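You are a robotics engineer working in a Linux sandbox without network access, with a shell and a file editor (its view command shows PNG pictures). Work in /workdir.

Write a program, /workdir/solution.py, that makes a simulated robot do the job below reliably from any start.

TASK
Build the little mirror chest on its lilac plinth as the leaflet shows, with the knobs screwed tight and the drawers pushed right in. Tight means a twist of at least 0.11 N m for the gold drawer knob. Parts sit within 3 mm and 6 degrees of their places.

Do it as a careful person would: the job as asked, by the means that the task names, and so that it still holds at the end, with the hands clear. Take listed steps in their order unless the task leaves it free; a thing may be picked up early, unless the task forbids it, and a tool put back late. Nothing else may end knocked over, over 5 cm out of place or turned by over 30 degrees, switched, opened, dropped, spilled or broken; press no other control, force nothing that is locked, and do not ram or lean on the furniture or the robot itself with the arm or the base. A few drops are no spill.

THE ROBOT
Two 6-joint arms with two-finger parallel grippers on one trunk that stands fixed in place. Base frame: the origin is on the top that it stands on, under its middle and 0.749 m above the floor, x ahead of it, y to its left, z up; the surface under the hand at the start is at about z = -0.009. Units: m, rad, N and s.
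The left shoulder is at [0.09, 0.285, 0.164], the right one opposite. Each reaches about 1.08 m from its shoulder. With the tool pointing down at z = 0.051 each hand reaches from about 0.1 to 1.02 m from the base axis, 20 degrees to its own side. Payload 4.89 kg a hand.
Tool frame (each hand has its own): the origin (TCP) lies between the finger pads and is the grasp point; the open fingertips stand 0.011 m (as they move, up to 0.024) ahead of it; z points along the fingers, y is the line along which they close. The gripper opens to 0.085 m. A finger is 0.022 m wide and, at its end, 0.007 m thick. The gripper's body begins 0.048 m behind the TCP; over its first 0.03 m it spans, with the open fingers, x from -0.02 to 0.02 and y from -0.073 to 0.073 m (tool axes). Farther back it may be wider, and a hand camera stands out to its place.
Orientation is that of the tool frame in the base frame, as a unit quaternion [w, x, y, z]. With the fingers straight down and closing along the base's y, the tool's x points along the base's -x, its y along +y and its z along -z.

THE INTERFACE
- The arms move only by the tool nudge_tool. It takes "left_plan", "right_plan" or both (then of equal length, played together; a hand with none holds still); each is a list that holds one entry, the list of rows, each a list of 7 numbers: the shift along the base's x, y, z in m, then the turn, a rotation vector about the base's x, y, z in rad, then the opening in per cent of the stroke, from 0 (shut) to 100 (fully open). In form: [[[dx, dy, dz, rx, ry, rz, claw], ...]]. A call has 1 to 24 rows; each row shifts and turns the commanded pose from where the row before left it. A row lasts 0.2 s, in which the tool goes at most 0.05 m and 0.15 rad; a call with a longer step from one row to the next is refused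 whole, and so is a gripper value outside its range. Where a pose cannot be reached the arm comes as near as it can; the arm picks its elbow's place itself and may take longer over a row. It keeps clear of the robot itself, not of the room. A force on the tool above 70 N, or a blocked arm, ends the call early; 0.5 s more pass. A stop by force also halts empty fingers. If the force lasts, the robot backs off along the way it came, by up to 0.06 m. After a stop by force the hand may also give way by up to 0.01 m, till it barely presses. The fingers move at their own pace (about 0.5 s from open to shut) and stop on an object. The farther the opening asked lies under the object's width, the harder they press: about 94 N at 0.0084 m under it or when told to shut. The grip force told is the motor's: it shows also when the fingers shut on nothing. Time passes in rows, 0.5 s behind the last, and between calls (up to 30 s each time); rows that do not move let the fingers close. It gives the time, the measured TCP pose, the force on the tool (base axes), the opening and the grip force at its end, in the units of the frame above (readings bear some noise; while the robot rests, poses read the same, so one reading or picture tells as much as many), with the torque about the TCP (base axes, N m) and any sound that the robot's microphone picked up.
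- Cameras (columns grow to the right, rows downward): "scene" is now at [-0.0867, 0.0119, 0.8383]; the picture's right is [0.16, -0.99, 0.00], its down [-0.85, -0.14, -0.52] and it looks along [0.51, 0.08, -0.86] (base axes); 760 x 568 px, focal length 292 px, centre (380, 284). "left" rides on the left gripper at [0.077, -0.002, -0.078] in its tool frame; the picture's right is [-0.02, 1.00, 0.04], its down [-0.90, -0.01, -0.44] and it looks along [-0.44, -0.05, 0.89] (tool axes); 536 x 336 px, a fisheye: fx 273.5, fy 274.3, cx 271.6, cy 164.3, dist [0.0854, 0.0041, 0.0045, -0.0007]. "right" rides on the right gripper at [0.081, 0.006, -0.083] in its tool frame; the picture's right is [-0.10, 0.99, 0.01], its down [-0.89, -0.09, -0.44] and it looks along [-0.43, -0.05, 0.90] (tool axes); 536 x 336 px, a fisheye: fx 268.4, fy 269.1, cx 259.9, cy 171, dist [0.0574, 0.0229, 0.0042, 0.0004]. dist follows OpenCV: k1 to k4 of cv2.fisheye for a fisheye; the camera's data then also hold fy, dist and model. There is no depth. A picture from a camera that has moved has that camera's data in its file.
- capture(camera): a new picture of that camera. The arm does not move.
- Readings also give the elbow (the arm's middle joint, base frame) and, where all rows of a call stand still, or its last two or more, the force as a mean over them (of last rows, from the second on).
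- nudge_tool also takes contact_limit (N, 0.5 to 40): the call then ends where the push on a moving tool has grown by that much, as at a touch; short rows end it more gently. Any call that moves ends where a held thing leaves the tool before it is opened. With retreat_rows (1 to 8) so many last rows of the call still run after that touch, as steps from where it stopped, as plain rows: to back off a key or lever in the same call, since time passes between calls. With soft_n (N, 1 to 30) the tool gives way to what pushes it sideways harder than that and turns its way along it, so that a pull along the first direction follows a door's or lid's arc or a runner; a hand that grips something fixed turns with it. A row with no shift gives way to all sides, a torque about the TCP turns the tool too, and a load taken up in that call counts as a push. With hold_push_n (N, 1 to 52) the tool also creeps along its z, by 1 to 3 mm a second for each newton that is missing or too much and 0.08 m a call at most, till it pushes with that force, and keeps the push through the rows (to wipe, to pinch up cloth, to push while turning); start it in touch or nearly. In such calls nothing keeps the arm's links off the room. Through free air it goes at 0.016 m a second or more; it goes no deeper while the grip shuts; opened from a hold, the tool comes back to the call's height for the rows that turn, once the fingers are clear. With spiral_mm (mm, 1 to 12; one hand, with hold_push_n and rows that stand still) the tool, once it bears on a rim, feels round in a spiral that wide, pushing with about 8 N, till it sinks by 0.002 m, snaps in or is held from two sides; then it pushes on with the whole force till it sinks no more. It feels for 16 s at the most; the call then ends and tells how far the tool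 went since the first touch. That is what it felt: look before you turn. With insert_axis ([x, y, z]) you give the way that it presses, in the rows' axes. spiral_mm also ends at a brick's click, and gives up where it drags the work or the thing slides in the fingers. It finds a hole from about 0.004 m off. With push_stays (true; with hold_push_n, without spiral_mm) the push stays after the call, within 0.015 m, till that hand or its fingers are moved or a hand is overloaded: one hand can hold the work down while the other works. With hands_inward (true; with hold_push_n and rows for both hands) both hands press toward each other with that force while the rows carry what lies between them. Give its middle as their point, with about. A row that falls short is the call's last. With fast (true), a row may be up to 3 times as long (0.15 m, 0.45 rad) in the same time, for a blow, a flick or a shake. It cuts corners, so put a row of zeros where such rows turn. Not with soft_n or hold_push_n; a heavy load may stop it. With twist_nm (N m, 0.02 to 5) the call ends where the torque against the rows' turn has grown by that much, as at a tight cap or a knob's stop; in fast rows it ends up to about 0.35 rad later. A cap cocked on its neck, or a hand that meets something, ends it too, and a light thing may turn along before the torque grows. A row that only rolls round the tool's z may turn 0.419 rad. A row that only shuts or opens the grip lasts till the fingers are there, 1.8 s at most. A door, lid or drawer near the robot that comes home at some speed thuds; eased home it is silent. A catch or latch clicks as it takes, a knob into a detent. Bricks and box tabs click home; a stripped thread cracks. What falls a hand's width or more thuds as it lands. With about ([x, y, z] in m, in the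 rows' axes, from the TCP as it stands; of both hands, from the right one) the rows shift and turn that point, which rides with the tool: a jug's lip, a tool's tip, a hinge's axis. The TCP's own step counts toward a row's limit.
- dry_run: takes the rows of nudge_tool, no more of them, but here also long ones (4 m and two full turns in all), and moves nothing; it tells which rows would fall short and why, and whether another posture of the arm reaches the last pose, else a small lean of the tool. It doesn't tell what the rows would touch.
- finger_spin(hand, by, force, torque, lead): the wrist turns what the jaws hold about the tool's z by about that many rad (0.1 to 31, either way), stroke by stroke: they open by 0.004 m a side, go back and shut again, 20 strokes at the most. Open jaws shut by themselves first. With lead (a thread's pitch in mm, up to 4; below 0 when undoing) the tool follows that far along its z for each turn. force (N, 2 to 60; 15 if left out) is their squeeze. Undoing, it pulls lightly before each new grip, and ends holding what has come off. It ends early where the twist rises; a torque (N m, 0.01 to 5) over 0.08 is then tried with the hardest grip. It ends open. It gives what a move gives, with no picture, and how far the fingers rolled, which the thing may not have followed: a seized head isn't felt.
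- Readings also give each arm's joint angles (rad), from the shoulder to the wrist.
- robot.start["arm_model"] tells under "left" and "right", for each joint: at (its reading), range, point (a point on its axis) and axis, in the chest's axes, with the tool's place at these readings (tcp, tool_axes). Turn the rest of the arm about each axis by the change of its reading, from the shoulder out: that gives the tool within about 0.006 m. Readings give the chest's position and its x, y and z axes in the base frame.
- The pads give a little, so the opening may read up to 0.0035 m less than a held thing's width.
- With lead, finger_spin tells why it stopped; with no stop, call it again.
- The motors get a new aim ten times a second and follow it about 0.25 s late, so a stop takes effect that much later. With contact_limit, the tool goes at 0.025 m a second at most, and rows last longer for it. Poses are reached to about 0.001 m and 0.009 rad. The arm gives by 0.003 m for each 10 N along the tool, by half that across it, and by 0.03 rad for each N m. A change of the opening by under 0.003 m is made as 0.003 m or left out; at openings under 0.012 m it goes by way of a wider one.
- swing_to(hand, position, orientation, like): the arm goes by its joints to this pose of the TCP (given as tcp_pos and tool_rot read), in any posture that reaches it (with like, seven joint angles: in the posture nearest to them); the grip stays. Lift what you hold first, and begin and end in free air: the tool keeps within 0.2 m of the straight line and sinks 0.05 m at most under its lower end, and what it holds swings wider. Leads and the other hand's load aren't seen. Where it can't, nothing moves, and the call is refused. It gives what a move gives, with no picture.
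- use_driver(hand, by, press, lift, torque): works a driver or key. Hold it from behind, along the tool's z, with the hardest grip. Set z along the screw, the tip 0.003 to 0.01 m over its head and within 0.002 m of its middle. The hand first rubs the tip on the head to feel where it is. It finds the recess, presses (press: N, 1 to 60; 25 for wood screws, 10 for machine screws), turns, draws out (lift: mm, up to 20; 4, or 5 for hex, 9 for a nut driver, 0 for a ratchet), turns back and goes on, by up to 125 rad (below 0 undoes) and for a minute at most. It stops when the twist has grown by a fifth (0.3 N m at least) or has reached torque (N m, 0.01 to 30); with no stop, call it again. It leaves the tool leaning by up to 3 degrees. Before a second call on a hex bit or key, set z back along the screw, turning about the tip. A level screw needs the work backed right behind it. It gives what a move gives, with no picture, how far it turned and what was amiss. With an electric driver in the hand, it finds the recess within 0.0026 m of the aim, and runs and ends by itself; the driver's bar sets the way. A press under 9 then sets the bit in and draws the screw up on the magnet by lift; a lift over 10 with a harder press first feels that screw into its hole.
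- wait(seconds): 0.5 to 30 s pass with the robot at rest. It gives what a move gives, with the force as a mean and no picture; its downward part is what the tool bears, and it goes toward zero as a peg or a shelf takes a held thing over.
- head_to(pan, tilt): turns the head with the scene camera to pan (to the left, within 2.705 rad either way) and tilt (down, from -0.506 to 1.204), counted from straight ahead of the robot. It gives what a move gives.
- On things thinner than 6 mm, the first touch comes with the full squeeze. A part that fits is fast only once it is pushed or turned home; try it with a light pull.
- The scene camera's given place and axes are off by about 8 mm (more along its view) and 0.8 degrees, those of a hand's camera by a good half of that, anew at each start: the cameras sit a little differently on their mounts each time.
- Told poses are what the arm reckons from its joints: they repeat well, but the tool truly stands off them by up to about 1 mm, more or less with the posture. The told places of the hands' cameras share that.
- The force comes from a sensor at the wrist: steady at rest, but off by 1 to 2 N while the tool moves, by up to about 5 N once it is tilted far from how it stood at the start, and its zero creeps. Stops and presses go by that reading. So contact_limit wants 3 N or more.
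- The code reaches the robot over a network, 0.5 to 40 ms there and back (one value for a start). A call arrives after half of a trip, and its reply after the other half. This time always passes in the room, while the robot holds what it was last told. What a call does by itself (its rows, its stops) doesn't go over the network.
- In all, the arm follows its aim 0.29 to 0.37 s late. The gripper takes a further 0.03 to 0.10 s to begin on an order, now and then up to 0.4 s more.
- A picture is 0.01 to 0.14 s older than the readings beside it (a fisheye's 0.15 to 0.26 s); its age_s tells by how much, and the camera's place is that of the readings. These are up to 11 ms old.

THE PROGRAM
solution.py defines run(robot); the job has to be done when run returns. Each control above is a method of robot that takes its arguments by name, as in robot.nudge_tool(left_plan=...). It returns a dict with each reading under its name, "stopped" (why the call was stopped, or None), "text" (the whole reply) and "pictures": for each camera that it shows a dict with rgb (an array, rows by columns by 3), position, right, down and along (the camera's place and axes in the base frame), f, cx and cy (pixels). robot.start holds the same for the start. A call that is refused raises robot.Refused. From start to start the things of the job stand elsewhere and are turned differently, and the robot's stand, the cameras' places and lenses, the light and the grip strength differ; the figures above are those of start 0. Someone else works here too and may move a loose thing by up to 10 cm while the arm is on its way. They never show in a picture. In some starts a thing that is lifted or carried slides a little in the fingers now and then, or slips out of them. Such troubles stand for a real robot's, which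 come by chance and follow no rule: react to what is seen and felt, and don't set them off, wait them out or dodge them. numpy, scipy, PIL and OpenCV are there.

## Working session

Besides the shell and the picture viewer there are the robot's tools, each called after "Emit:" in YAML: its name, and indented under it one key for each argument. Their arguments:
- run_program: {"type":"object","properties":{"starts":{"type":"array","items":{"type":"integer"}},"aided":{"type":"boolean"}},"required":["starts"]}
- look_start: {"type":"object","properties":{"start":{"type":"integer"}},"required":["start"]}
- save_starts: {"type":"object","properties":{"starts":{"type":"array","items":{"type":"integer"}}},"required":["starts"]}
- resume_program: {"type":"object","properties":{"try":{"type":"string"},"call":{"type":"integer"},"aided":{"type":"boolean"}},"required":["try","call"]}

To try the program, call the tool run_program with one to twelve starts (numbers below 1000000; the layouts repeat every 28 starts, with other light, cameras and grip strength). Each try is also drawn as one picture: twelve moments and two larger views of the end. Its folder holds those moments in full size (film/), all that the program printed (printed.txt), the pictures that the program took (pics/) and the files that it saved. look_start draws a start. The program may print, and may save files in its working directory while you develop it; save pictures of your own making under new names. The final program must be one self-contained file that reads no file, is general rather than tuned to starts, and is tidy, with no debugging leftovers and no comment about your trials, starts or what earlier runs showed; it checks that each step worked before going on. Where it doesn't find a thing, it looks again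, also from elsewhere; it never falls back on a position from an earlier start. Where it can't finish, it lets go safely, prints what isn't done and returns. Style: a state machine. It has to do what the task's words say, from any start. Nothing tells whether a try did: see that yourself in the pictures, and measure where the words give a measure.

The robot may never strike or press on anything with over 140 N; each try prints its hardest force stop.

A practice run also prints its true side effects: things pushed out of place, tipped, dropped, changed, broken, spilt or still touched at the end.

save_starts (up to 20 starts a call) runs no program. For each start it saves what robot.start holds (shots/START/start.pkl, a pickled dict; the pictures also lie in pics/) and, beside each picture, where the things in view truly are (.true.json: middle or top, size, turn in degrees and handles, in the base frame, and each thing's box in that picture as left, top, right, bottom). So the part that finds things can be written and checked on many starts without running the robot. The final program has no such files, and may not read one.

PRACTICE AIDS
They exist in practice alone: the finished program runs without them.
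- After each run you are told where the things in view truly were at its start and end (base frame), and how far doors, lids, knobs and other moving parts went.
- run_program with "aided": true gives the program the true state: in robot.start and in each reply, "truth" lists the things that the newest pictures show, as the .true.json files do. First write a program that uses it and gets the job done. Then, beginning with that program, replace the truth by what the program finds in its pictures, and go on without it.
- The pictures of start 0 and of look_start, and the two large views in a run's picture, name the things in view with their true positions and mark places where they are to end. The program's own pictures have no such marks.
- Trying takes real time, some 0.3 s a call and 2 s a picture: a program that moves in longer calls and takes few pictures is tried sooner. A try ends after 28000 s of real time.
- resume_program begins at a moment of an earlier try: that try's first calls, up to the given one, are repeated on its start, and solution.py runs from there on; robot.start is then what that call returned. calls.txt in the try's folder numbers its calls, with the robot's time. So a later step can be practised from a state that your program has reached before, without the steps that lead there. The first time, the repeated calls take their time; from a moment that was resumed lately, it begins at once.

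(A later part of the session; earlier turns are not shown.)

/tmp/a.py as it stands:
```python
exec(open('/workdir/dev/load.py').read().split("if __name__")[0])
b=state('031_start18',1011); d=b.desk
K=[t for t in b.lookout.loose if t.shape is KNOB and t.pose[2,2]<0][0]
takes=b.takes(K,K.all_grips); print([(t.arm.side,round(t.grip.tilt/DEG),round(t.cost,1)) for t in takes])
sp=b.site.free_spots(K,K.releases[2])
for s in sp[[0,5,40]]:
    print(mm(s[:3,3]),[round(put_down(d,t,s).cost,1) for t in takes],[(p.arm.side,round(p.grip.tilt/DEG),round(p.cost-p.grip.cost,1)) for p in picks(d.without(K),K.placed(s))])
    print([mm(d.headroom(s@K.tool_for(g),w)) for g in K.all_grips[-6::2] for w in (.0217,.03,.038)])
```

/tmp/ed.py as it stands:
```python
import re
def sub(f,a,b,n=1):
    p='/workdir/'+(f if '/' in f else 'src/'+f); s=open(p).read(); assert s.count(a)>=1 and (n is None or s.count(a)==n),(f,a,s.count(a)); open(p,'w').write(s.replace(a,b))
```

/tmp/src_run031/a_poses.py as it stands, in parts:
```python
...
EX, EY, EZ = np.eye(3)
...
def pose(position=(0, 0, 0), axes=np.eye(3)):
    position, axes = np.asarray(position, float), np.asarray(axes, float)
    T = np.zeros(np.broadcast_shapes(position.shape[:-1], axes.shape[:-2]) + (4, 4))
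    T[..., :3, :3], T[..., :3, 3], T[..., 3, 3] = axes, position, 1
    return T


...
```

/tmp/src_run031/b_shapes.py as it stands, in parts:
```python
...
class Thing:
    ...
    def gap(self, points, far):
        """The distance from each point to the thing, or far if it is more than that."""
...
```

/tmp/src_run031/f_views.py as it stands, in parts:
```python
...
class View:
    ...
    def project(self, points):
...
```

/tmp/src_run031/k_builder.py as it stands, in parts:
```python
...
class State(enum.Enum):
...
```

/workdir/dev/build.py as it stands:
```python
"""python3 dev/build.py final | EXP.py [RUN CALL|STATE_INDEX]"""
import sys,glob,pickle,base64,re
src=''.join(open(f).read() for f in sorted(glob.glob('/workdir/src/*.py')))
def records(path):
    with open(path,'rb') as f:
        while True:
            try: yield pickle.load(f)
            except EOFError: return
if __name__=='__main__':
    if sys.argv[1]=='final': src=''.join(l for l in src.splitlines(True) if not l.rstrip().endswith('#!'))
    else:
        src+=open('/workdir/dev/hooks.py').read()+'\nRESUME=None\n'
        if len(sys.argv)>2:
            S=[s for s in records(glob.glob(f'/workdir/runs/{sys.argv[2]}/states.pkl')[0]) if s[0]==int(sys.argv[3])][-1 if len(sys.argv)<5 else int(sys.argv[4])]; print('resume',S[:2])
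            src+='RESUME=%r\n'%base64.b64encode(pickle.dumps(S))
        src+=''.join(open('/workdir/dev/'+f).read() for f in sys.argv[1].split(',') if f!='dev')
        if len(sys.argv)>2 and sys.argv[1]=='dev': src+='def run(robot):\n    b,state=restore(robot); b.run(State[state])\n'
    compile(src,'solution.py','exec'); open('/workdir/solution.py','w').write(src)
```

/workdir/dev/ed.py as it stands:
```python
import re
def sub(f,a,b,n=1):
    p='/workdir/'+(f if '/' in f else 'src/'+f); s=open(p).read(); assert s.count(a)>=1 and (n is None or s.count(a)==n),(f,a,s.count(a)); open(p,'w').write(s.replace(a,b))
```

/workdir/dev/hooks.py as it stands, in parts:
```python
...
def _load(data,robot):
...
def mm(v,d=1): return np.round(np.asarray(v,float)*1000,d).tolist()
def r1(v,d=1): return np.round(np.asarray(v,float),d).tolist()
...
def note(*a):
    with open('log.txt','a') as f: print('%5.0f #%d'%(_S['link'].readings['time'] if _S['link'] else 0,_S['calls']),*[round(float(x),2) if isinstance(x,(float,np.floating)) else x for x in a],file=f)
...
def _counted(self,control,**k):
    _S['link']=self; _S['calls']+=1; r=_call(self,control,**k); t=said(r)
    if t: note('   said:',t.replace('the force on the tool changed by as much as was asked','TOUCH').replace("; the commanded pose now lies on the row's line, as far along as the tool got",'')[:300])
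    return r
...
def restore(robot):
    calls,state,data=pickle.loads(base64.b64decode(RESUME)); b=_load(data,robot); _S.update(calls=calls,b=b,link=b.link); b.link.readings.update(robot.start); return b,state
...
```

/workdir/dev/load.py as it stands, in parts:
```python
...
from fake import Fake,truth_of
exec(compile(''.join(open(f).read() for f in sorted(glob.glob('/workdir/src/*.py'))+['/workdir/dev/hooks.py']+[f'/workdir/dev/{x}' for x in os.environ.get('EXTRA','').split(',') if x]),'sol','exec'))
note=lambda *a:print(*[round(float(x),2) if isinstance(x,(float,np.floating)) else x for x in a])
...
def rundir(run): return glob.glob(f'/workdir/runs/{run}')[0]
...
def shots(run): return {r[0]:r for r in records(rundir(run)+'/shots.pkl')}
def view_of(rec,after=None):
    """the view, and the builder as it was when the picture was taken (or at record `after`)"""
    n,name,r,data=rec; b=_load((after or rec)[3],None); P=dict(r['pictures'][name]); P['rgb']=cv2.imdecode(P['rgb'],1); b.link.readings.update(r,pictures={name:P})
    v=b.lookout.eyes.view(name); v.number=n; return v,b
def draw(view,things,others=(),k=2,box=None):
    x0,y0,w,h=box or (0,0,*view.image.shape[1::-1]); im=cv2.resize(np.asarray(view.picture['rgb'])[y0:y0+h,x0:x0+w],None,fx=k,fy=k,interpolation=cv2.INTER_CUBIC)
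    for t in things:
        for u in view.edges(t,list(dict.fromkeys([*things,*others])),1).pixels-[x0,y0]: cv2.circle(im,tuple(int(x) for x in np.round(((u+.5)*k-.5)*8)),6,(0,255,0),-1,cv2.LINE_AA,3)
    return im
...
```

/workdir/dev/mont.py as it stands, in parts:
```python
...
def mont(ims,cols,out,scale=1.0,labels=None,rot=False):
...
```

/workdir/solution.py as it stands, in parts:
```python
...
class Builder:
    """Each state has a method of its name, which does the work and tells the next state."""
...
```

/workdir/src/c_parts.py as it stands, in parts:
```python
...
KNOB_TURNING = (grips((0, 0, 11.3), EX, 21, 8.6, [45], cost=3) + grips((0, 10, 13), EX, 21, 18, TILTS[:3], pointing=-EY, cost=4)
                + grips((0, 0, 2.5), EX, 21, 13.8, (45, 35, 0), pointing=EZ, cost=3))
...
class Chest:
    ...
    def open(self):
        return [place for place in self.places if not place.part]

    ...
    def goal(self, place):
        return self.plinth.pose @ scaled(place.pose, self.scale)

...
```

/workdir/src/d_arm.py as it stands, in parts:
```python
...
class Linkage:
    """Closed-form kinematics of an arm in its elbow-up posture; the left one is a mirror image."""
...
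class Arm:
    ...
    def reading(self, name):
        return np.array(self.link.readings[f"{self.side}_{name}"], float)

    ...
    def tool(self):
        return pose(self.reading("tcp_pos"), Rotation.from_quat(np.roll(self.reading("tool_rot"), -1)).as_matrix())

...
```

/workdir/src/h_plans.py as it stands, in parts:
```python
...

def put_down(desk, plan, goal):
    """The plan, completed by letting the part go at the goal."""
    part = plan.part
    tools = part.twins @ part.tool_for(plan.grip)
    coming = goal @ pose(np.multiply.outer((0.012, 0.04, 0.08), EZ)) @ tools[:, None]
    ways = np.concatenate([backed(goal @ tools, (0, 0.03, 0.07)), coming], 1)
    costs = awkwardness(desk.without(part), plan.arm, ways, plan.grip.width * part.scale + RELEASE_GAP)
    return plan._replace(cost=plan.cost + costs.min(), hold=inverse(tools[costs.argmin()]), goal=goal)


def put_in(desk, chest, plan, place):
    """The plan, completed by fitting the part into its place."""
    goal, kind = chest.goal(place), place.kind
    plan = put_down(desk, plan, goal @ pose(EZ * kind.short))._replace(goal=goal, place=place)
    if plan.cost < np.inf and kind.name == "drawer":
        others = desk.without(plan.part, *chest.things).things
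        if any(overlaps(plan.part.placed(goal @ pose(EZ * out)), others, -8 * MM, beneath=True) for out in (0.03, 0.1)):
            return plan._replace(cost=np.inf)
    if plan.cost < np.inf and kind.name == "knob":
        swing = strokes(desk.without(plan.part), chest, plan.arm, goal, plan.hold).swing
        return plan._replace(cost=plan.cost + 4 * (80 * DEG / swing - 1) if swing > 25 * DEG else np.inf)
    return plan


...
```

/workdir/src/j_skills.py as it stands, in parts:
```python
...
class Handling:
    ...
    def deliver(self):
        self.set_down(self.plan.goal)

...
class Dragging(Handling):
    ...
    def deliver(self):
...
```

```bash
cd /workdir/dev; python3 - <<'E'
from ed import sub
sub('h_plans.py','''def put_down(desk, plan, goal):
    """The plan, completed by letting the part go at the goal."""''','''def put_down(desk, plan, goal, outward=EZ):
    """The plan, completed by bringing the part to the goal against that direction and letting it go."""''')
sub('h_plans.py','''coming = goal @ pose(np.multiply.outer((0.012, 0.04, 0.08), EZ)) @ tools[:, None]''','''coming = pose(np.multiply.outer((0.012, 0.04, 0.08), outward)) @ goal @ tools[:, None]''')
sub('h_plans.py','''goal @ pose(EZ * kind.short))._replace''','''goal @ pose(EZ * kind.short), goal[:3, 2])._replace''')
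E
python3 /tmp/a.py | cut -c1-60; cat e5.py; cd ..; python3 dev/build.py dev 031_start2 913 1
```

```text
[('left', 0, 9.3), ('left', 0, 9.3), ('right', 0, 10.0), ('r
[80.0, 195.0, 18.4] [inf, inf, 11.6, 11.6] [('left', 45, 2.4
[1.6, 1.9, 2.5, 1.6, 2.0, 2.6, 1.5, 2.0, 2.8]
[115.0, 230.0, 18.4] [inf, inf, 11.6, 11.6] [('left', 45, 2.
[1.6, 1.9, 2.5, 1.6, 2.0, 2.6, 1.5, 2.0, 2.8]
[255.0, -330.0, 18.4] [10.9, 10.9, inf, inf] [('left', 45, 2
[1.6, 1.9, 2.5, 1.6, 2.0, 2.6, 1.5, 2.0, 2.8]
def run(robot):
    b=Builder(robot); checkpoint(b,'SURVEY'); b.survey(); checkpoint(b,'SEARCH'); d=b.desk; L=b.lookout; L.search(); rng=np.random.default_rng(int(abs(robot.start['left_tcp_pos'][0])*1e4)); out=[]
    for name in ['long wall','short wall','short wall','top','drawer','knob','drawer','knob','post','pane','rail']:
      try:
        checkpoint(b,'X'); parts=[p for p in L.loose if p.kind.name==name]; rng.shuffle(parts); place=b.chest.named(name)[0]
        plan=parts and cheapest(picks(d,parts[0]))
        if not plan: continue
        part=plan.part; plan=plan._replace(hold=inverse(plan.pick)@part.pose,goal=part.pose); job=Handling(L,plan); arm=plan.arm; start=part.middle
        if not job.take(): continue
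        goal=d.lifted(pose((b.chest.plinth.middle-part.middle)*[1,1,0]*rng.uniform(.2,.9))@turned(EZ*rng.uniform(-.8,.8),part.middle)@arm.aim,.02,arm.width,part.placed(arm.hold))
        d.make_way(arm,[goal,arm.aim]); path=d.route(arm,goal,d.other(arm).hand)
        if path is None: path=arm.line(arm.aim,pose(EZ*.1)@arm.aim)
        path=np.array([arm.aim,*path[:20],*[path[:20][-1]]*3]); k=max(3,len(path)-4-rng.integers(0,3))
        rows=[[*r,0 if i<k else min(100,100*(arm.span+.004)/arm.STROKE)] for i,r in enumerate(step_between(path[:-1],path[1:]).tolist())]
        b.link.call('nudge_tool',**{arm.side+'_plan':[rows]}); arm.aim=arm.tool; arm.opening=arm.width; part.pose=arm.tool@arm.hold; arm.load=None; d.things.remove(part)
        V=L.look_about(part.middle); T=b.link.readings['truth']; b.link.call('capture',camera='scene'); T=T+b.link.readings['truth']
        T=[t for t in T if any(k in t['name'] and n==name for k,n in TRUE.items()) and not any(norm(p.middle[:2]-t['centre'][:2])<.006 for p in d.things)]
        note('drop',name,mm(part.middle,0),[(mm(t['centre'],0),t['tilt'],mm(t['foot_top_z'],0)) for t in T[:1]])
        out.append((name,part.middle,[v.number for v in V],T[:1])); pickle.dump(out,open('drops.pkl','wb'))
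        if T: t=T[0]; d.things.append(Thing(Shape([box('wood',t['size'][0]*1000,t['size'][1]*1000,np.array(t['foot_top_z'])*1000)]),pose((*t['centre'][:2],0))@turned(EZ*t['yaw']*DEG)))
      except Trouble as e: note('TROUBLE',e); job.break_off()
resume (913, 'FETCH')
```

```bash
cd /workdir; cat > dev/e6.py <<'E'
def run(robot):
    b,state=restore(robot); deliver=b.deliver
    b.deliver=lambda: None if isinstance(b.job,Fitting) else deliver()
    b.run(State[state])
E
python3 dev/build.py e6.py 031_start2 913 0
```

```text
resume (913, 'CHOOSE')
```

Emit:
resume_program:
  try: "031_start2"
  call: 913

```text
start 2: the program crashed; ended at 1543 s after 0 calls; force stops 0; side effects: none; picture: runs/032_start2/film.png
truly, at the start (base frame, m): lilac chest plinth middle [0.326, 0.119, 0.002], turned -90.0 degrees; short chest wall middle [0.299, 0.434, 0.026], turned 95.0 degrees; short chest wall middle [0.304, 0.383, 0.026], turned 95.0 degrees; short chest wall middle [0.309, 0.331, 0.026], turned 95.0 degrees; short chest wall middle [0.314, 0.279, 0.026], turned 95.0 degrees; long chest wall middle [0.382, 0.364, 0.026], turned 95.0 degrees; lilac chest top middle [0.515, 0.45, 0.007], turned 175.0 degrees; floral chest drawer middle [0.322, -0.08, 0.032], turned 87.0 degrees; floral chest drawer middle [0.316, -0.153, 0.032], turned -71.0 degrees; floral chest drawer middle [0.216, -0.277, 0.032], turned -4.0 degrees; grooved mirror post middle [0.45, -0.023, 0.042], turned -113.0 degrees; grooved mirror post middle [0.397, -0.201, 0.042], turned -12.0 degrees; acrylic mirror pane middle [0.423, -0.112, 0.033], turned 74.0 degrees; lilac heart rail middle [0.451, 0.295, 0.014], turned 92.0 degrees; gold drawer knob middle [0.173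, 0.051, 0.003], turned 168.0 degrees; gold drawer knob middle [0.253, -0.135, 0.003], turned -154.0 degrees
truly, at the end (base frame, m): lilac chest plinth middle [0.26, 0.146, 0.002], turned -3.0 degrees; short chest wall middle [0.348, 0.138, 0.03], turned -3.0 degrees; short chest wall middle [0.289, 0.14, 0.03], turned 177.0 degrees; short chest wall middle [0.231, 0.143, 0.03], turned -3.0 degrees; short chest wall middle [0.173, 0.145, 0.03], turned -3.0 degrees; long chest wall middle [0.262, 0.181, 0.03], turned -3.0 degrees; lilac chest top middle [0.26, 0.146, 0.065], turned -3.0 degrees; floral chest drawer middle [0.319, 0.138, 0.03], turned -3.0 degrees; floral chest drawer middle [0.201, 0.143, 0.03], turned -2.0 degrees; grooved mirror post middle [0.45, -0.023, 0.042], turned -113.0 degrees; grooved mirror post middle [0.397, -0.201, 0.042], turned -12.0 degrees; acrylic mirror pane middle [0.423, -0.112, 0.033], turned 74.0 degrees; lilac heart rail middle [0.451, 0.295, 0.014], turned 92.0 degrees; gold drawer knob middle [0.2, 0.105, 0.03], turned -2.0 degrees; gold drawer knob middle [0.231, -0.17, 0.003], turned 103.0 degrees; gold drawer knob middle [0.145, -0.104, 0.003], turned -133.0 degrees
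Traceback (most recent call last):
  File "solution.py", line 2836, in run
    b.run(State[state])
    ~~~~~^^^^^^^^^^^^^^
  File "solution.py", line 2606, in run
    checkpoint(self, state.name)  #!
    ~~~~~~~~~~^^^^^^^^^^^^^^^^^^
  File "solution.py", line 2815, in checkpoint
    with open('states.pkl','ab') as f: pickle.dump((_S['calls'],state,_dump(b)),f)
                                                                      ~~~~~^^^
  File "solution.py", line 2781, in _dump
    P(f).dump(b); b.link.readings=r; return zlib.compress(f.getvalue())
    ~~~~~~~~~^^^
AttributeError: Can't get local object 'run.<locals>.<lambda>'
```

```bash
cd /workdir; cat > dev/e6.py <<'E'
def run(robot):
    b,state=restore(robot); deliver=Builder.deliver
    Builder.deliver=lambda b: None if isinstance(b.job,Fitting) else deliver(b)
    b.run(State[state])
E
python3 dev/build.py e6.py 031_start2 913 0; grep -c "KNOB_TURNING\|see_room\|journey" solution.py; ls runs | tail -3
```

```text
resume (913, 'CHOOSE')
8
fake7
fake8
fake9
```

Emit:
resume_program:
  try: "031_start2"
  call: 913

```text
start 2: the program ran to its end; ended at 1911 s after 218 calls; force stops 0; side effects: box knob1 is still touched; picture: runs/033_start2/film.png
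truly, at the start (base frame, m): lilac chest plinth middle [0.326, 0.119, 0.002], turned -90.0 degrees; short chest wall middle [0.299, 0.434, 0.026], turned 95.0 degrees; short chest wall middle [0.304, 0.383, 0.026], turned 95.0 degrees; short chest wall middle [0.309, 0.331, 0.026], turned 95.0 degrees; short chest wall middle [0.314, 0.279, 0.026], turned 95.0 degrees; long chest wall middle [0.382, 0.364, 0.026], turned 95.0 degrees; lilac chest top middle [0.515, 0.45, 0.007], turned 175.0 degrees; floral chest drawer middle [0.322, -0.08, 0.032], turned 87.0 degrees; floral chest drawer middle [0.316, -0.153, 0.032], turned -71.0 degrees; floral chest drawer middle [0.216, -0.277, 0.032], turned -4.0 degrees; grooved mirror post middle [0.45, -0.023, 0.042], turned -113.0 degrees; grooved mirror post middle [0.397, -0.201, 0.042], turned -12.0 degrees; acrylic mirror pane middle [0.423, -0.112, 0.033], turned 74.0 degrees; lilac heart rail middle [0.451, 0.295, 0.014], turned 92.0 degrees; gold drawer knob middle [0.173, 0.051, 0.003], turned 168.0 degrees; gold drawer knob middle [0.253, -0.135, 0.003], turned -154.0 degrees
truly, at the end (base frame, m): lilac chest plinth middle [0.261, 0.145, 0.002], turned -3.0 degrees; short chest wall middle [0.348, 0.136, 0.03], turned -3.0 degrees; short chest wall middle [0.29, 0.139, 0.03], turned 177.0 degrees; short chest wall middle [0.232, 0.142, 0.03], turned -3.0 degrees; short chest wall middle [0.173, 0.145, 0.03], turned -3.0 degrees; long chest wall middle [0.263, 0.18, 0.03], turned -3.0 degrees; lilac chest top middle [0.261, 0.145, 0.065], turned -3.0 degrees; floral chest drawer middle [0.319, 0.136, 0.03], turned -3.0 degrees; floral chest drawer middle [0.201, 0.142, 0.03], turned -3.0 degrees; floral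 chest drawer middle [0.261, 0.139, 0.03], turned -3.0 degrees; grooved mirror post middle [0.45, -0.023, 0.042], turned -113.0 degrees; grooved mirror post middle [0.397, -0.201, 0.042], turned -12.0 degrees; acrylic mirror pane middle [0.423, -0.112, 0.033], turned 74.0 degrees; lilac heart rail middle [0.451, 0.295, 0.014], turned 92.0 degrees; gold drawer knob middle [0.2, 0.103, 0.03], turned -3.0 degrees; gold drawer knob middle [0.225, -0.151, 0.024], turned -47.0 degrees
FETCH: the fingers met something on their way to the knob
FETCH: the fingers met something on their way to the knob
FETCH: the fingers met something on their way to the knob
FETCH: the fingers met something on their way to the knob
DELIVER: the knob slipped out of the fingers
FETCH: the knob is not between the fingers
```

```bash
cd /workdir; grep -v "==\|  chest " runs/033_start2/log.txt | cut -c1-140
```

```text
 1543 #913 plan Handling knob left 7.36 tilt 45.0
 1553 #917   part knob 0.66 111 0.88 [1.1, 0.1, -0.0, -0.0, -0.0, 0.1]
 1560 #920    said: the left forearm leant on something, up to 72 N | hardest press of base, trunk or arm so far: 70 N | stops so far: 1 | s
 1560 #920 TROUBLE the fingers met something on their way to the knob
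 1561 #921    said: hardest press of base, trunk or arm so far: 70 N | stops so far: 1
 1562 #922    said: hardest press of base, trunk or arm so far: 70 N | stops so far: 1
 1562 #922 plan Handling knob left 10.55 tilt 45.0
 1566 #923    said: hardest press of base, trunk or arm so far: 70 N | stops so far: 1
 1571 #924    said: hardest press of base, trunk or arm so far: 70 N | stops so far: 1
 1573 #925    said: hardest press of base, trunk or arm so far: 70 N | stops so far: 1
 1574 #926    said: hardest press of base, trunk or arm so far: 70 N | stops so far: 1
 1574 #927   part knob 0.63 114 0.84 [-0.2, -0.8, -0.0, 0.0, -0.0, -0.0]
 1575 #928    said: hardest press of base, trunk or arm so far: 70 N | stops so far: 1
 1576 #929    said: hardest press of base, trunk or arm so far: 70 N | stops so far: 1
 1580 #930    said: the left forearm leant on something, up to 71 N | hardest press of base, trunk or arm so far: 70 N | stops so far: 2 | s
 1580 #930 TROUBLE the fingers met something on their way to the knob
 1581 #931    said: hardest press of base, trunk or arm so far: 70 N | stops so far: 2
 1583 #932    said: hardest press of base, trunk or arm so far: 70 N | stops so far: 2
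 1583 #932 plan Handling knob left 14.55 tilt 45.0
 1590 #933    said: hardest press of base, trunk or arm so far: 70 N | stops so far: 2
 1591 #934    said: hardest press of base, trunk or arm so far: 70 N | stops so far: 2
 1592 #935    said: hardest press of base, trunk or arm so far: 70 N | stops so far: 2
 1592 #936   part knob 0.64 110 0.86 [0.4, 0.6, 0.1, -0.0, -0.0, 0.0]
 1593 #937    said: hardest press of base, trunk or arm so far: 70 N | stops so far: 2
 1596 #938    said: the left forearm leant on something, up to 71 N | hardest press of base, trunk or arm so far: 70 N | stops so far: 3 | s
 1596 #938 TROUBLE the fingers met something on their way to the knob
 1598 #939    said: the left forearm leant on something, up to 9 N | hardest press of base, trunk or arm so far: 70 N | stops so far: 3
 1599 #940    said: the left forearm leant on something, up to 6 N | hardest press of base, trunk or arm so far: 70 N | stops so far: 3
 1599 #940 plan Handling knob left 17.57 tilt 45.0
 1606 #941    said: hardest press of base, trunk or arm so far: 70 N | stops so far: 3
 1607 #942    said: hardest press of base, trunk or arm so far: 70 N | stops so far: 3
 1608 #943    said: hardest press of base, trunk or arm so far: 70 N | stops so far: 3
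 1608 #944   part knob 0.66 115 0.88 [-0.5, -0.4, -0.1, -0.0, 0.0, 0.0]
 1610 #945    said: hardest press of base, trunk or arm so far: 70 N | stops so far: 3
 1614 #946    said: the left forearm leant on something, up to 70 N | hardest press of base, trunk or arm so far: 70 N | stops so far: 4 | s
 1614 #946 TROUBLE the fingers met something on their way to the knob
 1615 #947    said: hardest press of base, trunk or arm so far: 70 N | stops so far: 4
 1616 #948    said: hardest press of base, trunk or arm so far: 70 N | stops so far: 4
 1616 #948 plan Handling knob right 7.93 tilt 45.0
 1622 #949    said: hardest press of base, trunk or arm so far: 70 N | stops so far: 4
 1628 #950    said: hardest press of base, trunk or arm so far: 70 N | stops so far: 4
 1629 #951    said: hardest press of base, trunk or arm so far: 70 N | stops so far: 4
 1629 #952   part knob 0.61 110 0.81 [-0.5, 0.2, -0.2, 0.0, -0.0, -0.0]
 1630 #953    said: hardest press of base, trunk or arm so far: 70 N | stops so far: 4
 1631 #954    said: hardest press of base, trunk or arm so far: 70 N | stops so far: 4
 1632 #955    said: hardest press of base, trunk or arm so far: 70 N | stops so far: 4
 1635 #956    said: hardest press of base, trunk or arm so far: 70 N | stops so far: 4
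 1636 #957    said: hardest press of base, trunk or arm so far: 70 N | stops so far: 4
 1637 #958    said: hardest press of base, trunk or arm so far: 70 N | stops so far: 4
 1638 #959    said: hardest press of base, trunk or arm so far: 70 N | stops so far: 4
 1638 #959   grip 18.9 19.5 [0.6, -1.0, 1.5]
 1640 #960    said: hardest press of base, trunk or arm so far: 70 N | stops so far: 4
 1645 #961    said: hardest press of base, trunk or arm so far: 70 N | stops so far: 4
 1646 #962    said: hardest press of base, trunk or arm so far: 70 N | stops so far: 4
 1649 #963    said: hardest press of base, trunk or arm so far: 70 N | stops so far: 4 | stopped in row 14 (right hand): TOUCH
 1650 #964    said: hardest press of base, trunk or arm so far: 70 N | stops so far: 4
 1652 #965    said: hardest press of base, trunk or arm so far: 70 N | stops so far: 4
 1652 #965   set down [-2.6, 0.5, -0.4, -0.2, -0.1, -0.1]
 1654 #966    said: hardest press of base, trunk or arm so far: 70 N | stops so far: 4
 1655 #967    said: hardest press of base, trunk or arm so far: 70 N | stops so far: 4
 1656 #968    said: hardest press of base, trunk or arm so far: 70 N | stops so far: 4
 1658 #970    said: hardest press of base, trunk or arm so far: 70 N | stops so far: 4
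 1659 #971    said: hardest press of base, trunk or arm so far: 70 N | stops so far: 4
 1661 #973    said: hardest press of base, trunk or arm so far: 70 N | stops so far: 4
 1662 #974    said: hardest press of base, trunk or arm so far: 70 N | stops so far: 4
 1665 #976    said: hardest press of base, trunk or arm so far: 70 N | stops so far: 4
 1666 #977    said: hardest press of base, trunk or arm so far: 70 N | stops so far: 4
 1669 #979    said: hardest press of base, trunk or arm so far: 70 N | stops so far: 4
 1670 #980    said: hardest press of base, trunk or arm so far: 70 N | stops so far: 4
 1670 #981 confirm knob [216.0, -156.0, 4.0] 0.85 0.86 [216.0, -156.0, 4.0] [0.96, -0.01, 0.28]
 1670 #981 plan Handling knob left 18.53 tilt 45.0
 1675 #982    said: hardest press of base, trunk or arm so far: 70 N | stops so far: 4
 1679 #983    said: hardest press of base, trunk or arm so far: 70 N | stops so far: 4
 1680 #984    said: hardest press of base, trunk or arm so far: 70 N | stops so far: 4
 1680 #985   part knob 0.55 78 0.73 [0.2, -0.0, -0.6, -0.2, -0.0, -0.0]
 1681 #986    said: hardest press of base, trunk or arm so far: 70 N | stops so far: 4
 1682 #987    said: hardest press of base, trunk or arm so far: 70 N | stops so far: 4
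 1686 #988    said: hardest press of base, trunk or arm so far: 70 N | stops so far: 4
 1687 #989    said: hardest press of base, trunk or arm so far: 70 N | stops so far: 4
 1688 #990    said: hardest press of base, trunk or arm so far: 70 N | stops so far: 4
 1689 #991    said: hardest press of base, trunk or arm so far: 70 N | stops so far: 4
 1689 #991   grip 18.9 19.5 [-0.9, 0.3, 0.2]
 1690 #992    said: hardest press of base, trunk or arm so far: 70 N | stops so far: 4
 1694 #993    said: hardest press of base, trunk or arm so far: 70 N | stops so far: 4
 1695 #994    said: hardest press of base, trunk or arm so far: 70 N | stops so far: 4 | stopped in row 2 (left hand): the held thing left t
 1695 #994 TROUBLE the knob slipped out of the fingers
 1695 #994 forget knob [220.0, -155.0, 23.0]
 1699 #995    said: hardest press of base, trunk or arm so far: 70 N | stops so far: 4
 1702 #996    said: hardest press of base, trunk or arm so far: 70 N | stops so far: 4
 1703 #997    said: hardest press of base, trunk or arm so far: 70 N | stops so far: 4
 1706 #999    said: hardest press of base, trunk or arm so far: 70 N | stops so far: 4
 1707 #1000    said: hardest press of base, trunk or arm so far: 70 N | stops so far: 4
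 1709 #1002    said: hardest press of base, trunk or arm so far: 70 N | stops so far: 4
 1710 #1003    said: hardest press of base, trunk or arm so far: 70 N | stops so far: 4
 1712 #1005    said: hardest press of base, trunk or arm so far: 70 N | stops so far: 4
 1713 #1006    said: hardest press of base, trunk or arm so far: 70 N | stops so far: 4
 1716 #1008    said: hardest press of base, trunk or arm so far: 70 N | stops so far: 4
 1717 #1009    said: hardest press of base, trunk or arm so far: 70 N | stops so far: 4
 1721 #1011    said: hardest press of base, trunk or arm so far: 70 N | stops so far: 4
 1722 #1012    said: hardest press of base, trunk or arm so far: 70 N | stops so far: 4
 1725 #1014    said: hardest press of base, trunk or arm so far: 70 N | stops so far: 4
 1726 #1015    said: hardest press of base, trunk or arm so far: 70 N | stops so far: 4
 1728 #1017    said: hardest press of base, trunk or arm so far: 70 N | stops so far: 4
 1730 #1018    said: hardest press of base, trunk or arm so far: 70 N | stops so far: 4
 1733 #1020    said: hardest press of base, trunk or arm so far: 70 N | stops so far: 4
 1734 #1021    said: hardest press of base, trunk or arm so far: 70 N | stops so far: 4
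 1736 #1023    said: hardest press of base, trunk or arm so far: 70 N | stops so far: 4
 1737 #1024    said: hardest press of base, trunk or arm so far: 70 N | stops so far: 4
 1737 #1025 confirm knob [192.0, -159.0, 3.0] 0.97 0.98 [192.0, -159.0, 3.0] [0.01, -0.01, -1.0]
 1737 #1025 plan Handling knob right 8.46 tilt 45.0
 1742 #1026    said: hardest press of base, trunk or arm so far: 70 N | stops so far: 4
 1743 #1027    said: hardest press of base, trunk or arm so far: 70 N | stops so far: 4
 1743 #1028   part knob 0.69 111 0.92 [-0.3, 0.2, -0.1, -0.0, 0.0, 0.0]
 1744 #1029    said: hardest press of base, trunk or arm so far: 70 N | stops so far: 4
 1745 #1030    said: hardest press of base, trunk or arm so far: 70 N | stops so far: 4
 1748 #1031    said: hardest press of base, trunk or arm so far: 70 N | stops so far: 4
 1749 #1032    said: hardest press of base, trunk or arm so far: 70 N | stops so far: 4
 1750 #1033    said: hardest press of base, trunk or arm so far: 70 N | stops so far: 4
 1751 #1034    said: hardest press of base, trunk or arm so far: 70 N | stops so far: 4
 1751 #1034   grip 18.9 19.5 [1.7, 1.9, -0.7]
 1753 #1035    said: hardest press of base, trunk or arm so far: 70 N | stops so far: 4
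 1758 #1036    said: hardest press of base, trunk or arm so far: 70 N | stops so far: 4
 1759 #1037    said: hardest press of base, trunk or arm so far: 70 N | stops so far: 4
 1760 #1038    said: hardest press of base, trunk or arm so far: 70 N | stops so far: 4
 1761 #1039    said: hardest press of base, trunk or arm so far: 70 N | stops so far: 4
 1764 #1040    said: hardest press of base, trunk or arm so far: 70 N | stops so far: 4 | stopped in row 14 (right hand): TOUCH
 1765 #1041    said: hardest press of base, trunk or arm so far: 70 N | stops so far: 4
 1767 #1042    said: hardest press of base, trunk or arm so far: 70 N | stops so far: 4
 1767 #1042   set down [-2.6, -0.0, -0.5, -0.2, -0.1, 0.1]
 1769 #1043    said: hardest press of base, trunk or arm so far: 70 N | stops so far: 4
 1770 #1044    said: hardest press of base, trunk or arm so far: 70 N | stops so far: 4
 1771 #1045    said: hardest press of base, trunk or arm so far: 70 N | stops so far: 4
 1773 #1047    said: hardest press of base, trunk or arm so far: 70 N | stops so far: 4
 1774 #1048    said: hardest press of base, trunk or arm so far: 70 N | stops so far: 4
 1776 #1050    said: hardest press of base, trunk or arm so far: 70 N | stops so far: 4
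 1777 #1051    said: hardest press of base, trunk or arm so far: 70 N | stops so far: 4
 1780 #1053    said: hardest press of base, trunk or arm so far: 70 N | stops so far: 4
 1781 #1054    said: hardest press of base, trunk or arm so far: 70 N | stops so far: 4
 1784 #1056    said: hardest press of base, trunk or arm so far: 70 N | stops so far: 4
 1785 #1057    said: hardest press of base, trunk or arm so far: 70 N | stops so far: 4
 1785 #1058 confirm knob [212.0, -159.0, 9.0] 0.52 0.65 [216.0, -157.0, 3.0] [0.11, -0.19, -0.98]
 1785 #1058 plan Handling knob right 8.55 tilt 45.0
 1796 #1059    said: hardest press of base, trunk or arm so far: 70 N | stops so far: 4
 1798 #1060    said: hardest press of base, trunk or arm so far: 70 N | stops so far: 4
 1798 #1061    said: hardest press of base, trunk or arm so far: 70 N | stops so far: 4
 1798 #1062   part knob 0.43 110 0.58 [-1.2, -0.1, -0.4, 0.0, 0.0, -0.0]
 1800 #1063    said: hardest press of base, trunk or arm so far: 70 N | stops so far: 4
 1803 #1064    said: hardest press of base, trunk or arm so far: 70 N | stops so far: 4
 1804 #1065    said: hardest press of base, trunk or arm so far: 70 N | stops so far: 4
 1805 #1066    said: hardest press of base, trunk or arm so far: 70 N | stops so far: 4
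 1806 #1067    said: hardest press of base, trunk or arm so far: 70 N | stops so far: 4
 1807 #1068    said: hardest press of base, trunk or arm so far: 70 N | stops so far: 4
 1807 #1068   grip 23.2 19.5 [0.0, -0.6, 1.3]
 1807 #1068 forget knob [217.0, -157.0, 3.0]
 1807 #1068 TROUBLE the knob is not between the fingers
 1808 #1069    said: hardest press of base, trunk or arm so far: 70 N | stops so far: 4
 1810 #1070    said: hardest press of base, trunk or arm so far: 70 N | stops so far: 4
 1813 #1071    said: hardest press of base, trunk or arm so far: 70 N | stops so far: 4
 1814 #1072    said: hardest press of base, trunk or arm so far: 70 N | stops so far: 4
 1815 #1073    said: hardest press of base, trunk or arm so far: 70 N | stops so far: 4
 1818 #1075    said: hardest press of base, trunk or arm so far: 70 N | stops so far: 4
 1818 #1076    said: hardest press of base, trunk or arm so far: 70 N | stops so far: 4
 1821 #1078    said: hardest press of base, trunk or arm so far: 70 N | stops so far: 4
 1822 #1079    said: hardest press of base, trunk or arm so far: 70 N | stops so far: 4
 1825 #1081    said: hardest press of base, trunk or arm so far: 70 N | stops so far: 4
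 1826 #1082    said: hardest press of base, trunk or arm so far: 70 N | stops so far: 4
 1828 #1084    said: hardest press of base, trunk or arm so far: 70 N | stops so far: 4
 1829 #1085    said: hardest press of base, trunk or arm so far: 70 N | stops so far: 4
 1837 #1087    said: hardest press of base, trunk or arm so far: 70 N | stops so far: 4
 1838 #1088    said: hardest press of base, trunk or arm so far: 70 N | stops so far: 4
 1840 #1090    said: hardest press of base, trunk or arm so far: 70 N | stops so far: 4
 1841 #1091    said: hardest press of base, trunk or arm so far: 70 N | stops so far: 4
 1845 #1093    said: hardest press of base, trunk or arm so far: 70 N | stops so far: 4
 1846 #1094    said: hardest press of base, trunk or arm so far: 70 N | stops so far: 4
 1848 #1096    said: hardest press of base, trunk or arm so far: 70 N | stops so far: 4
 1849 #1097    said: hardest press of base, trunk or arm so far: 70 N | stops so far: 4
 1851 #1099    said: hardest press of base, trunk or arm so far: 70 N | stops so far: 4
 1852 #1100    said: hardest press of base, trunk or arm so far: 70 N | stops so far: 4
 1852 #1101 confirm knob [217.0, -156.0, 5.0] 0.64 0.83 [217.0, -156.0, 4.0] [0.96, -0.03, 0.26]
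 1852 #1101 plan Handling knob left 11.89 tilt 45.0
 1859 #1102    said: hardest press of base, trunk or arm so far: 70 N | stops so far: 4
 1863 #1103    said: hardest press of base, trunk or arm so far: 70 N | stops so far: 4
 1864 #1104    said: hardest press of base, trunk or arm so far: 70 N | stops so far: 4
 1864 #1105   part knob 0.55 102 0.73 [-0.7, 1.6, 0.4, 2.3, 1.2, -0.7]
 1865 #1106    said: hardest press of base, trunk or arm so far: 70 N | stops so far: 4
 1868 #1107    said: hardest press of base, trunk or arm so far: 70 N | stops so far: 4
 1869 #1108    said: hardest press of base, trunk or arm so far: 70 N | stops so far: 4
 1870 #1109    said: hardest press of base, trunk or arm so far: 70 N | stops so far: 4
 1871 #1110    said: hardest press of base, trunk or arm so far: 70 N | stops so far: 4
 1871 #1110   grip 19.2 19.5 [-0.9, 0.5, 0.6]
 1873 #1111    said: hardest press of base, trunk or arm so far: 70 N | stops so far: 4
 1878 #1112    said: hardest press of base, trunk or arm so far: 70 N | stops so far: 4
 1880 #1113    said: hardest press of base, trunk or arm so far: 70 N | stops so far: 4
 1881 #1114    said: hardest press of base, trunk or arm so far: 70 N | stops so far: 4
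 1882 #1115    said: hardest press of base, trunk or arm so far: 70 N | stops so far: 4
 1883 #1116    said: hardest press of base, trunk or arm so far: 70 N | stops so far: 4
 1886 #1117    said: hardest press of base, trunk or arm so far: 70 N | stops so far: 4 | stopped in row 11 (left hand): TOUCH
 1887 #1118    said: hardest press of base, trunk or arm so far: 70 N | stops so far: 4
 1888 #1119    said: hardest press of base, trunk or arm so far: 70 N | stops so far: 4
 1888 #1119   set down [-0.3, 1.3, 2.5, 0.3, -0.1, 0.1]
 1890 #1120    said: hardest press of base, trunk or arm so far: 70 N | stops so far: 4
 1890 #1121   part knob 0.48 102 0.64 [2.3, 2.5, 0.9, -0.0, -0.0, -0.0]
 1890 #1121 plan Screwing knob right 5.5 tilt 55.0
 1897 #1122    said: hardest press of base, trunk or arm so far: 70 N | stops so far: 4
 1901 #1123    said: hardest press of base, trunk or arm so far: 70 N | stops so far: 4
 1902 #1124    said: hardest press of base, trunk or arm so far: 70 N | stops so far: 4
 1902 #1125   part knob 0.45 89 0.6 [2.3, 1.6, -0.2, -0.0, -0.0, 0.0]
 1904 #1126    said: hardest press of base, trunk or arm so far: 70 N | stops so far: 4
 1904 #1127    said: hardest press of base, trunk or arm so far: 70 N | stops so far: 4
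 1908 #1128    said: hardest press of base, trunk or arm so far: 70 N | stops so far: 4
 1909 #1129    said: hardest press of base, trunk or arm so far: 70 N | stops so far: 4
 1910 #1130    said: hardest press of base, trunk or arm so far: 70 N | stops so far: 4
 1910 #1130   grip 18.9 19.5 [3.3, 0.9, 0.3]
 1911 #1131    said: hardest press of base, trunk or arm so far: 70 N | stops so far: 4
```

```bash
cd /workdir/dev; python3 - <<'E'
from ed import sub
sub('dev/hooks.py',"    if t: note(","    if t and not all(x.startswith(('hardest','stops so')) for x in t.split(' | ')): note(")
E
cat > /tmp/a.py <<'E'
exec(open('/workdir/dev/load.py').read().split("if __name__")[0])
run='033_start2'; st=list(records(rundir(run)+'/states.pkl'))
for c in (920,930):
    b=_load([s for s in st if s[0]==c][0][2],None); d=b.desk; a=d.arms[0]; S=a.spheres
    print(c,'q',r1(a.joints,2),'tcp',mm(a.tool[:3,3],0),'z',r1(a.tool[:3,2],2),'elbow',mm(a.reading('elbow'),0),'end',mm(S[23],0),'knee',mm(S[25],0),mm(S[28],0))
    print([(getattr(getattr(t,'kind',0),'name','fix'),round(float((t.gap(S,.3)-Linkage.RADII)[4:].min())*1000),int((t.gap(S,.3)-Linkage.RADII)[4:].argmin()+4)) for t in d.fixtures+d.things if (t.gap(S,.3)-Linkage.RADII)[4:].min()<.07])
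S=shots(run); ims=[];lab=[]
for k,p in [(k,(.216,-.156,.004)) for k in (981,985,1058,1055,1052,1062,1101,1105)]+[(k,(.224,-.152,.004)) for k in (1121,1125)]:
    v,_=view_of(S[k]); u=v.project(np.array([p]))[0].astype(int); x0,y0=np.clip(u-25,0,[536-50,336-50])
    ims+=[draw(v,[],k=4,box=(x0,y0,50,50))]; lab.append(k)
mont(ims,5,'my/v.png',1.0,lab,False)
E
python3 /tmp/a.py
```

```text
920 q [0.87, 0.53, 2.29, 3.46, 1.12, -0.55] tcp [232.0, -152.0, 41.0] z [0.01, -0.69, -0.72] elbow [195.0, 250.0, 530.0] end [279.0, 163.0, 157.0] knee [169.0, 85.0, 148.0] [229.0, 8.0, 209.0]
[('short wall', 41, 25), ('short wall', 45, 24), ('short wall', 46, 23), ('short wall', 65, 23), ('drawer', 51, 24), ('drawer', 55, 23), ('drawer', 47, 25), ('knob', 57, 25), ('long wall', 46, 23), ('top', 25, 23)]
930 q [0.86, 0.53, 2.3, 3.47, 1.11, 2.6] tcp [230.0, -152.0, 43.0] z [0.01, -0.69, -0.72] elbow [195.0, 251.0, 530.0] end [278.0, 165.0, 157.0] knee [168.0, 87.0, 148.0] [228.0, 10.0, 209.0]
[('short wall', 40, 25), ('short wall', 45, 24), ('short wall', 46, 23), ('short wall', 66, 23), ('drawer', 51, 24), ('drawer', 55, 23), ('drawer', 46, 25), ('knob', 57, 25), ('long wall', 46, 23), ('top', 25, 23)]
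```

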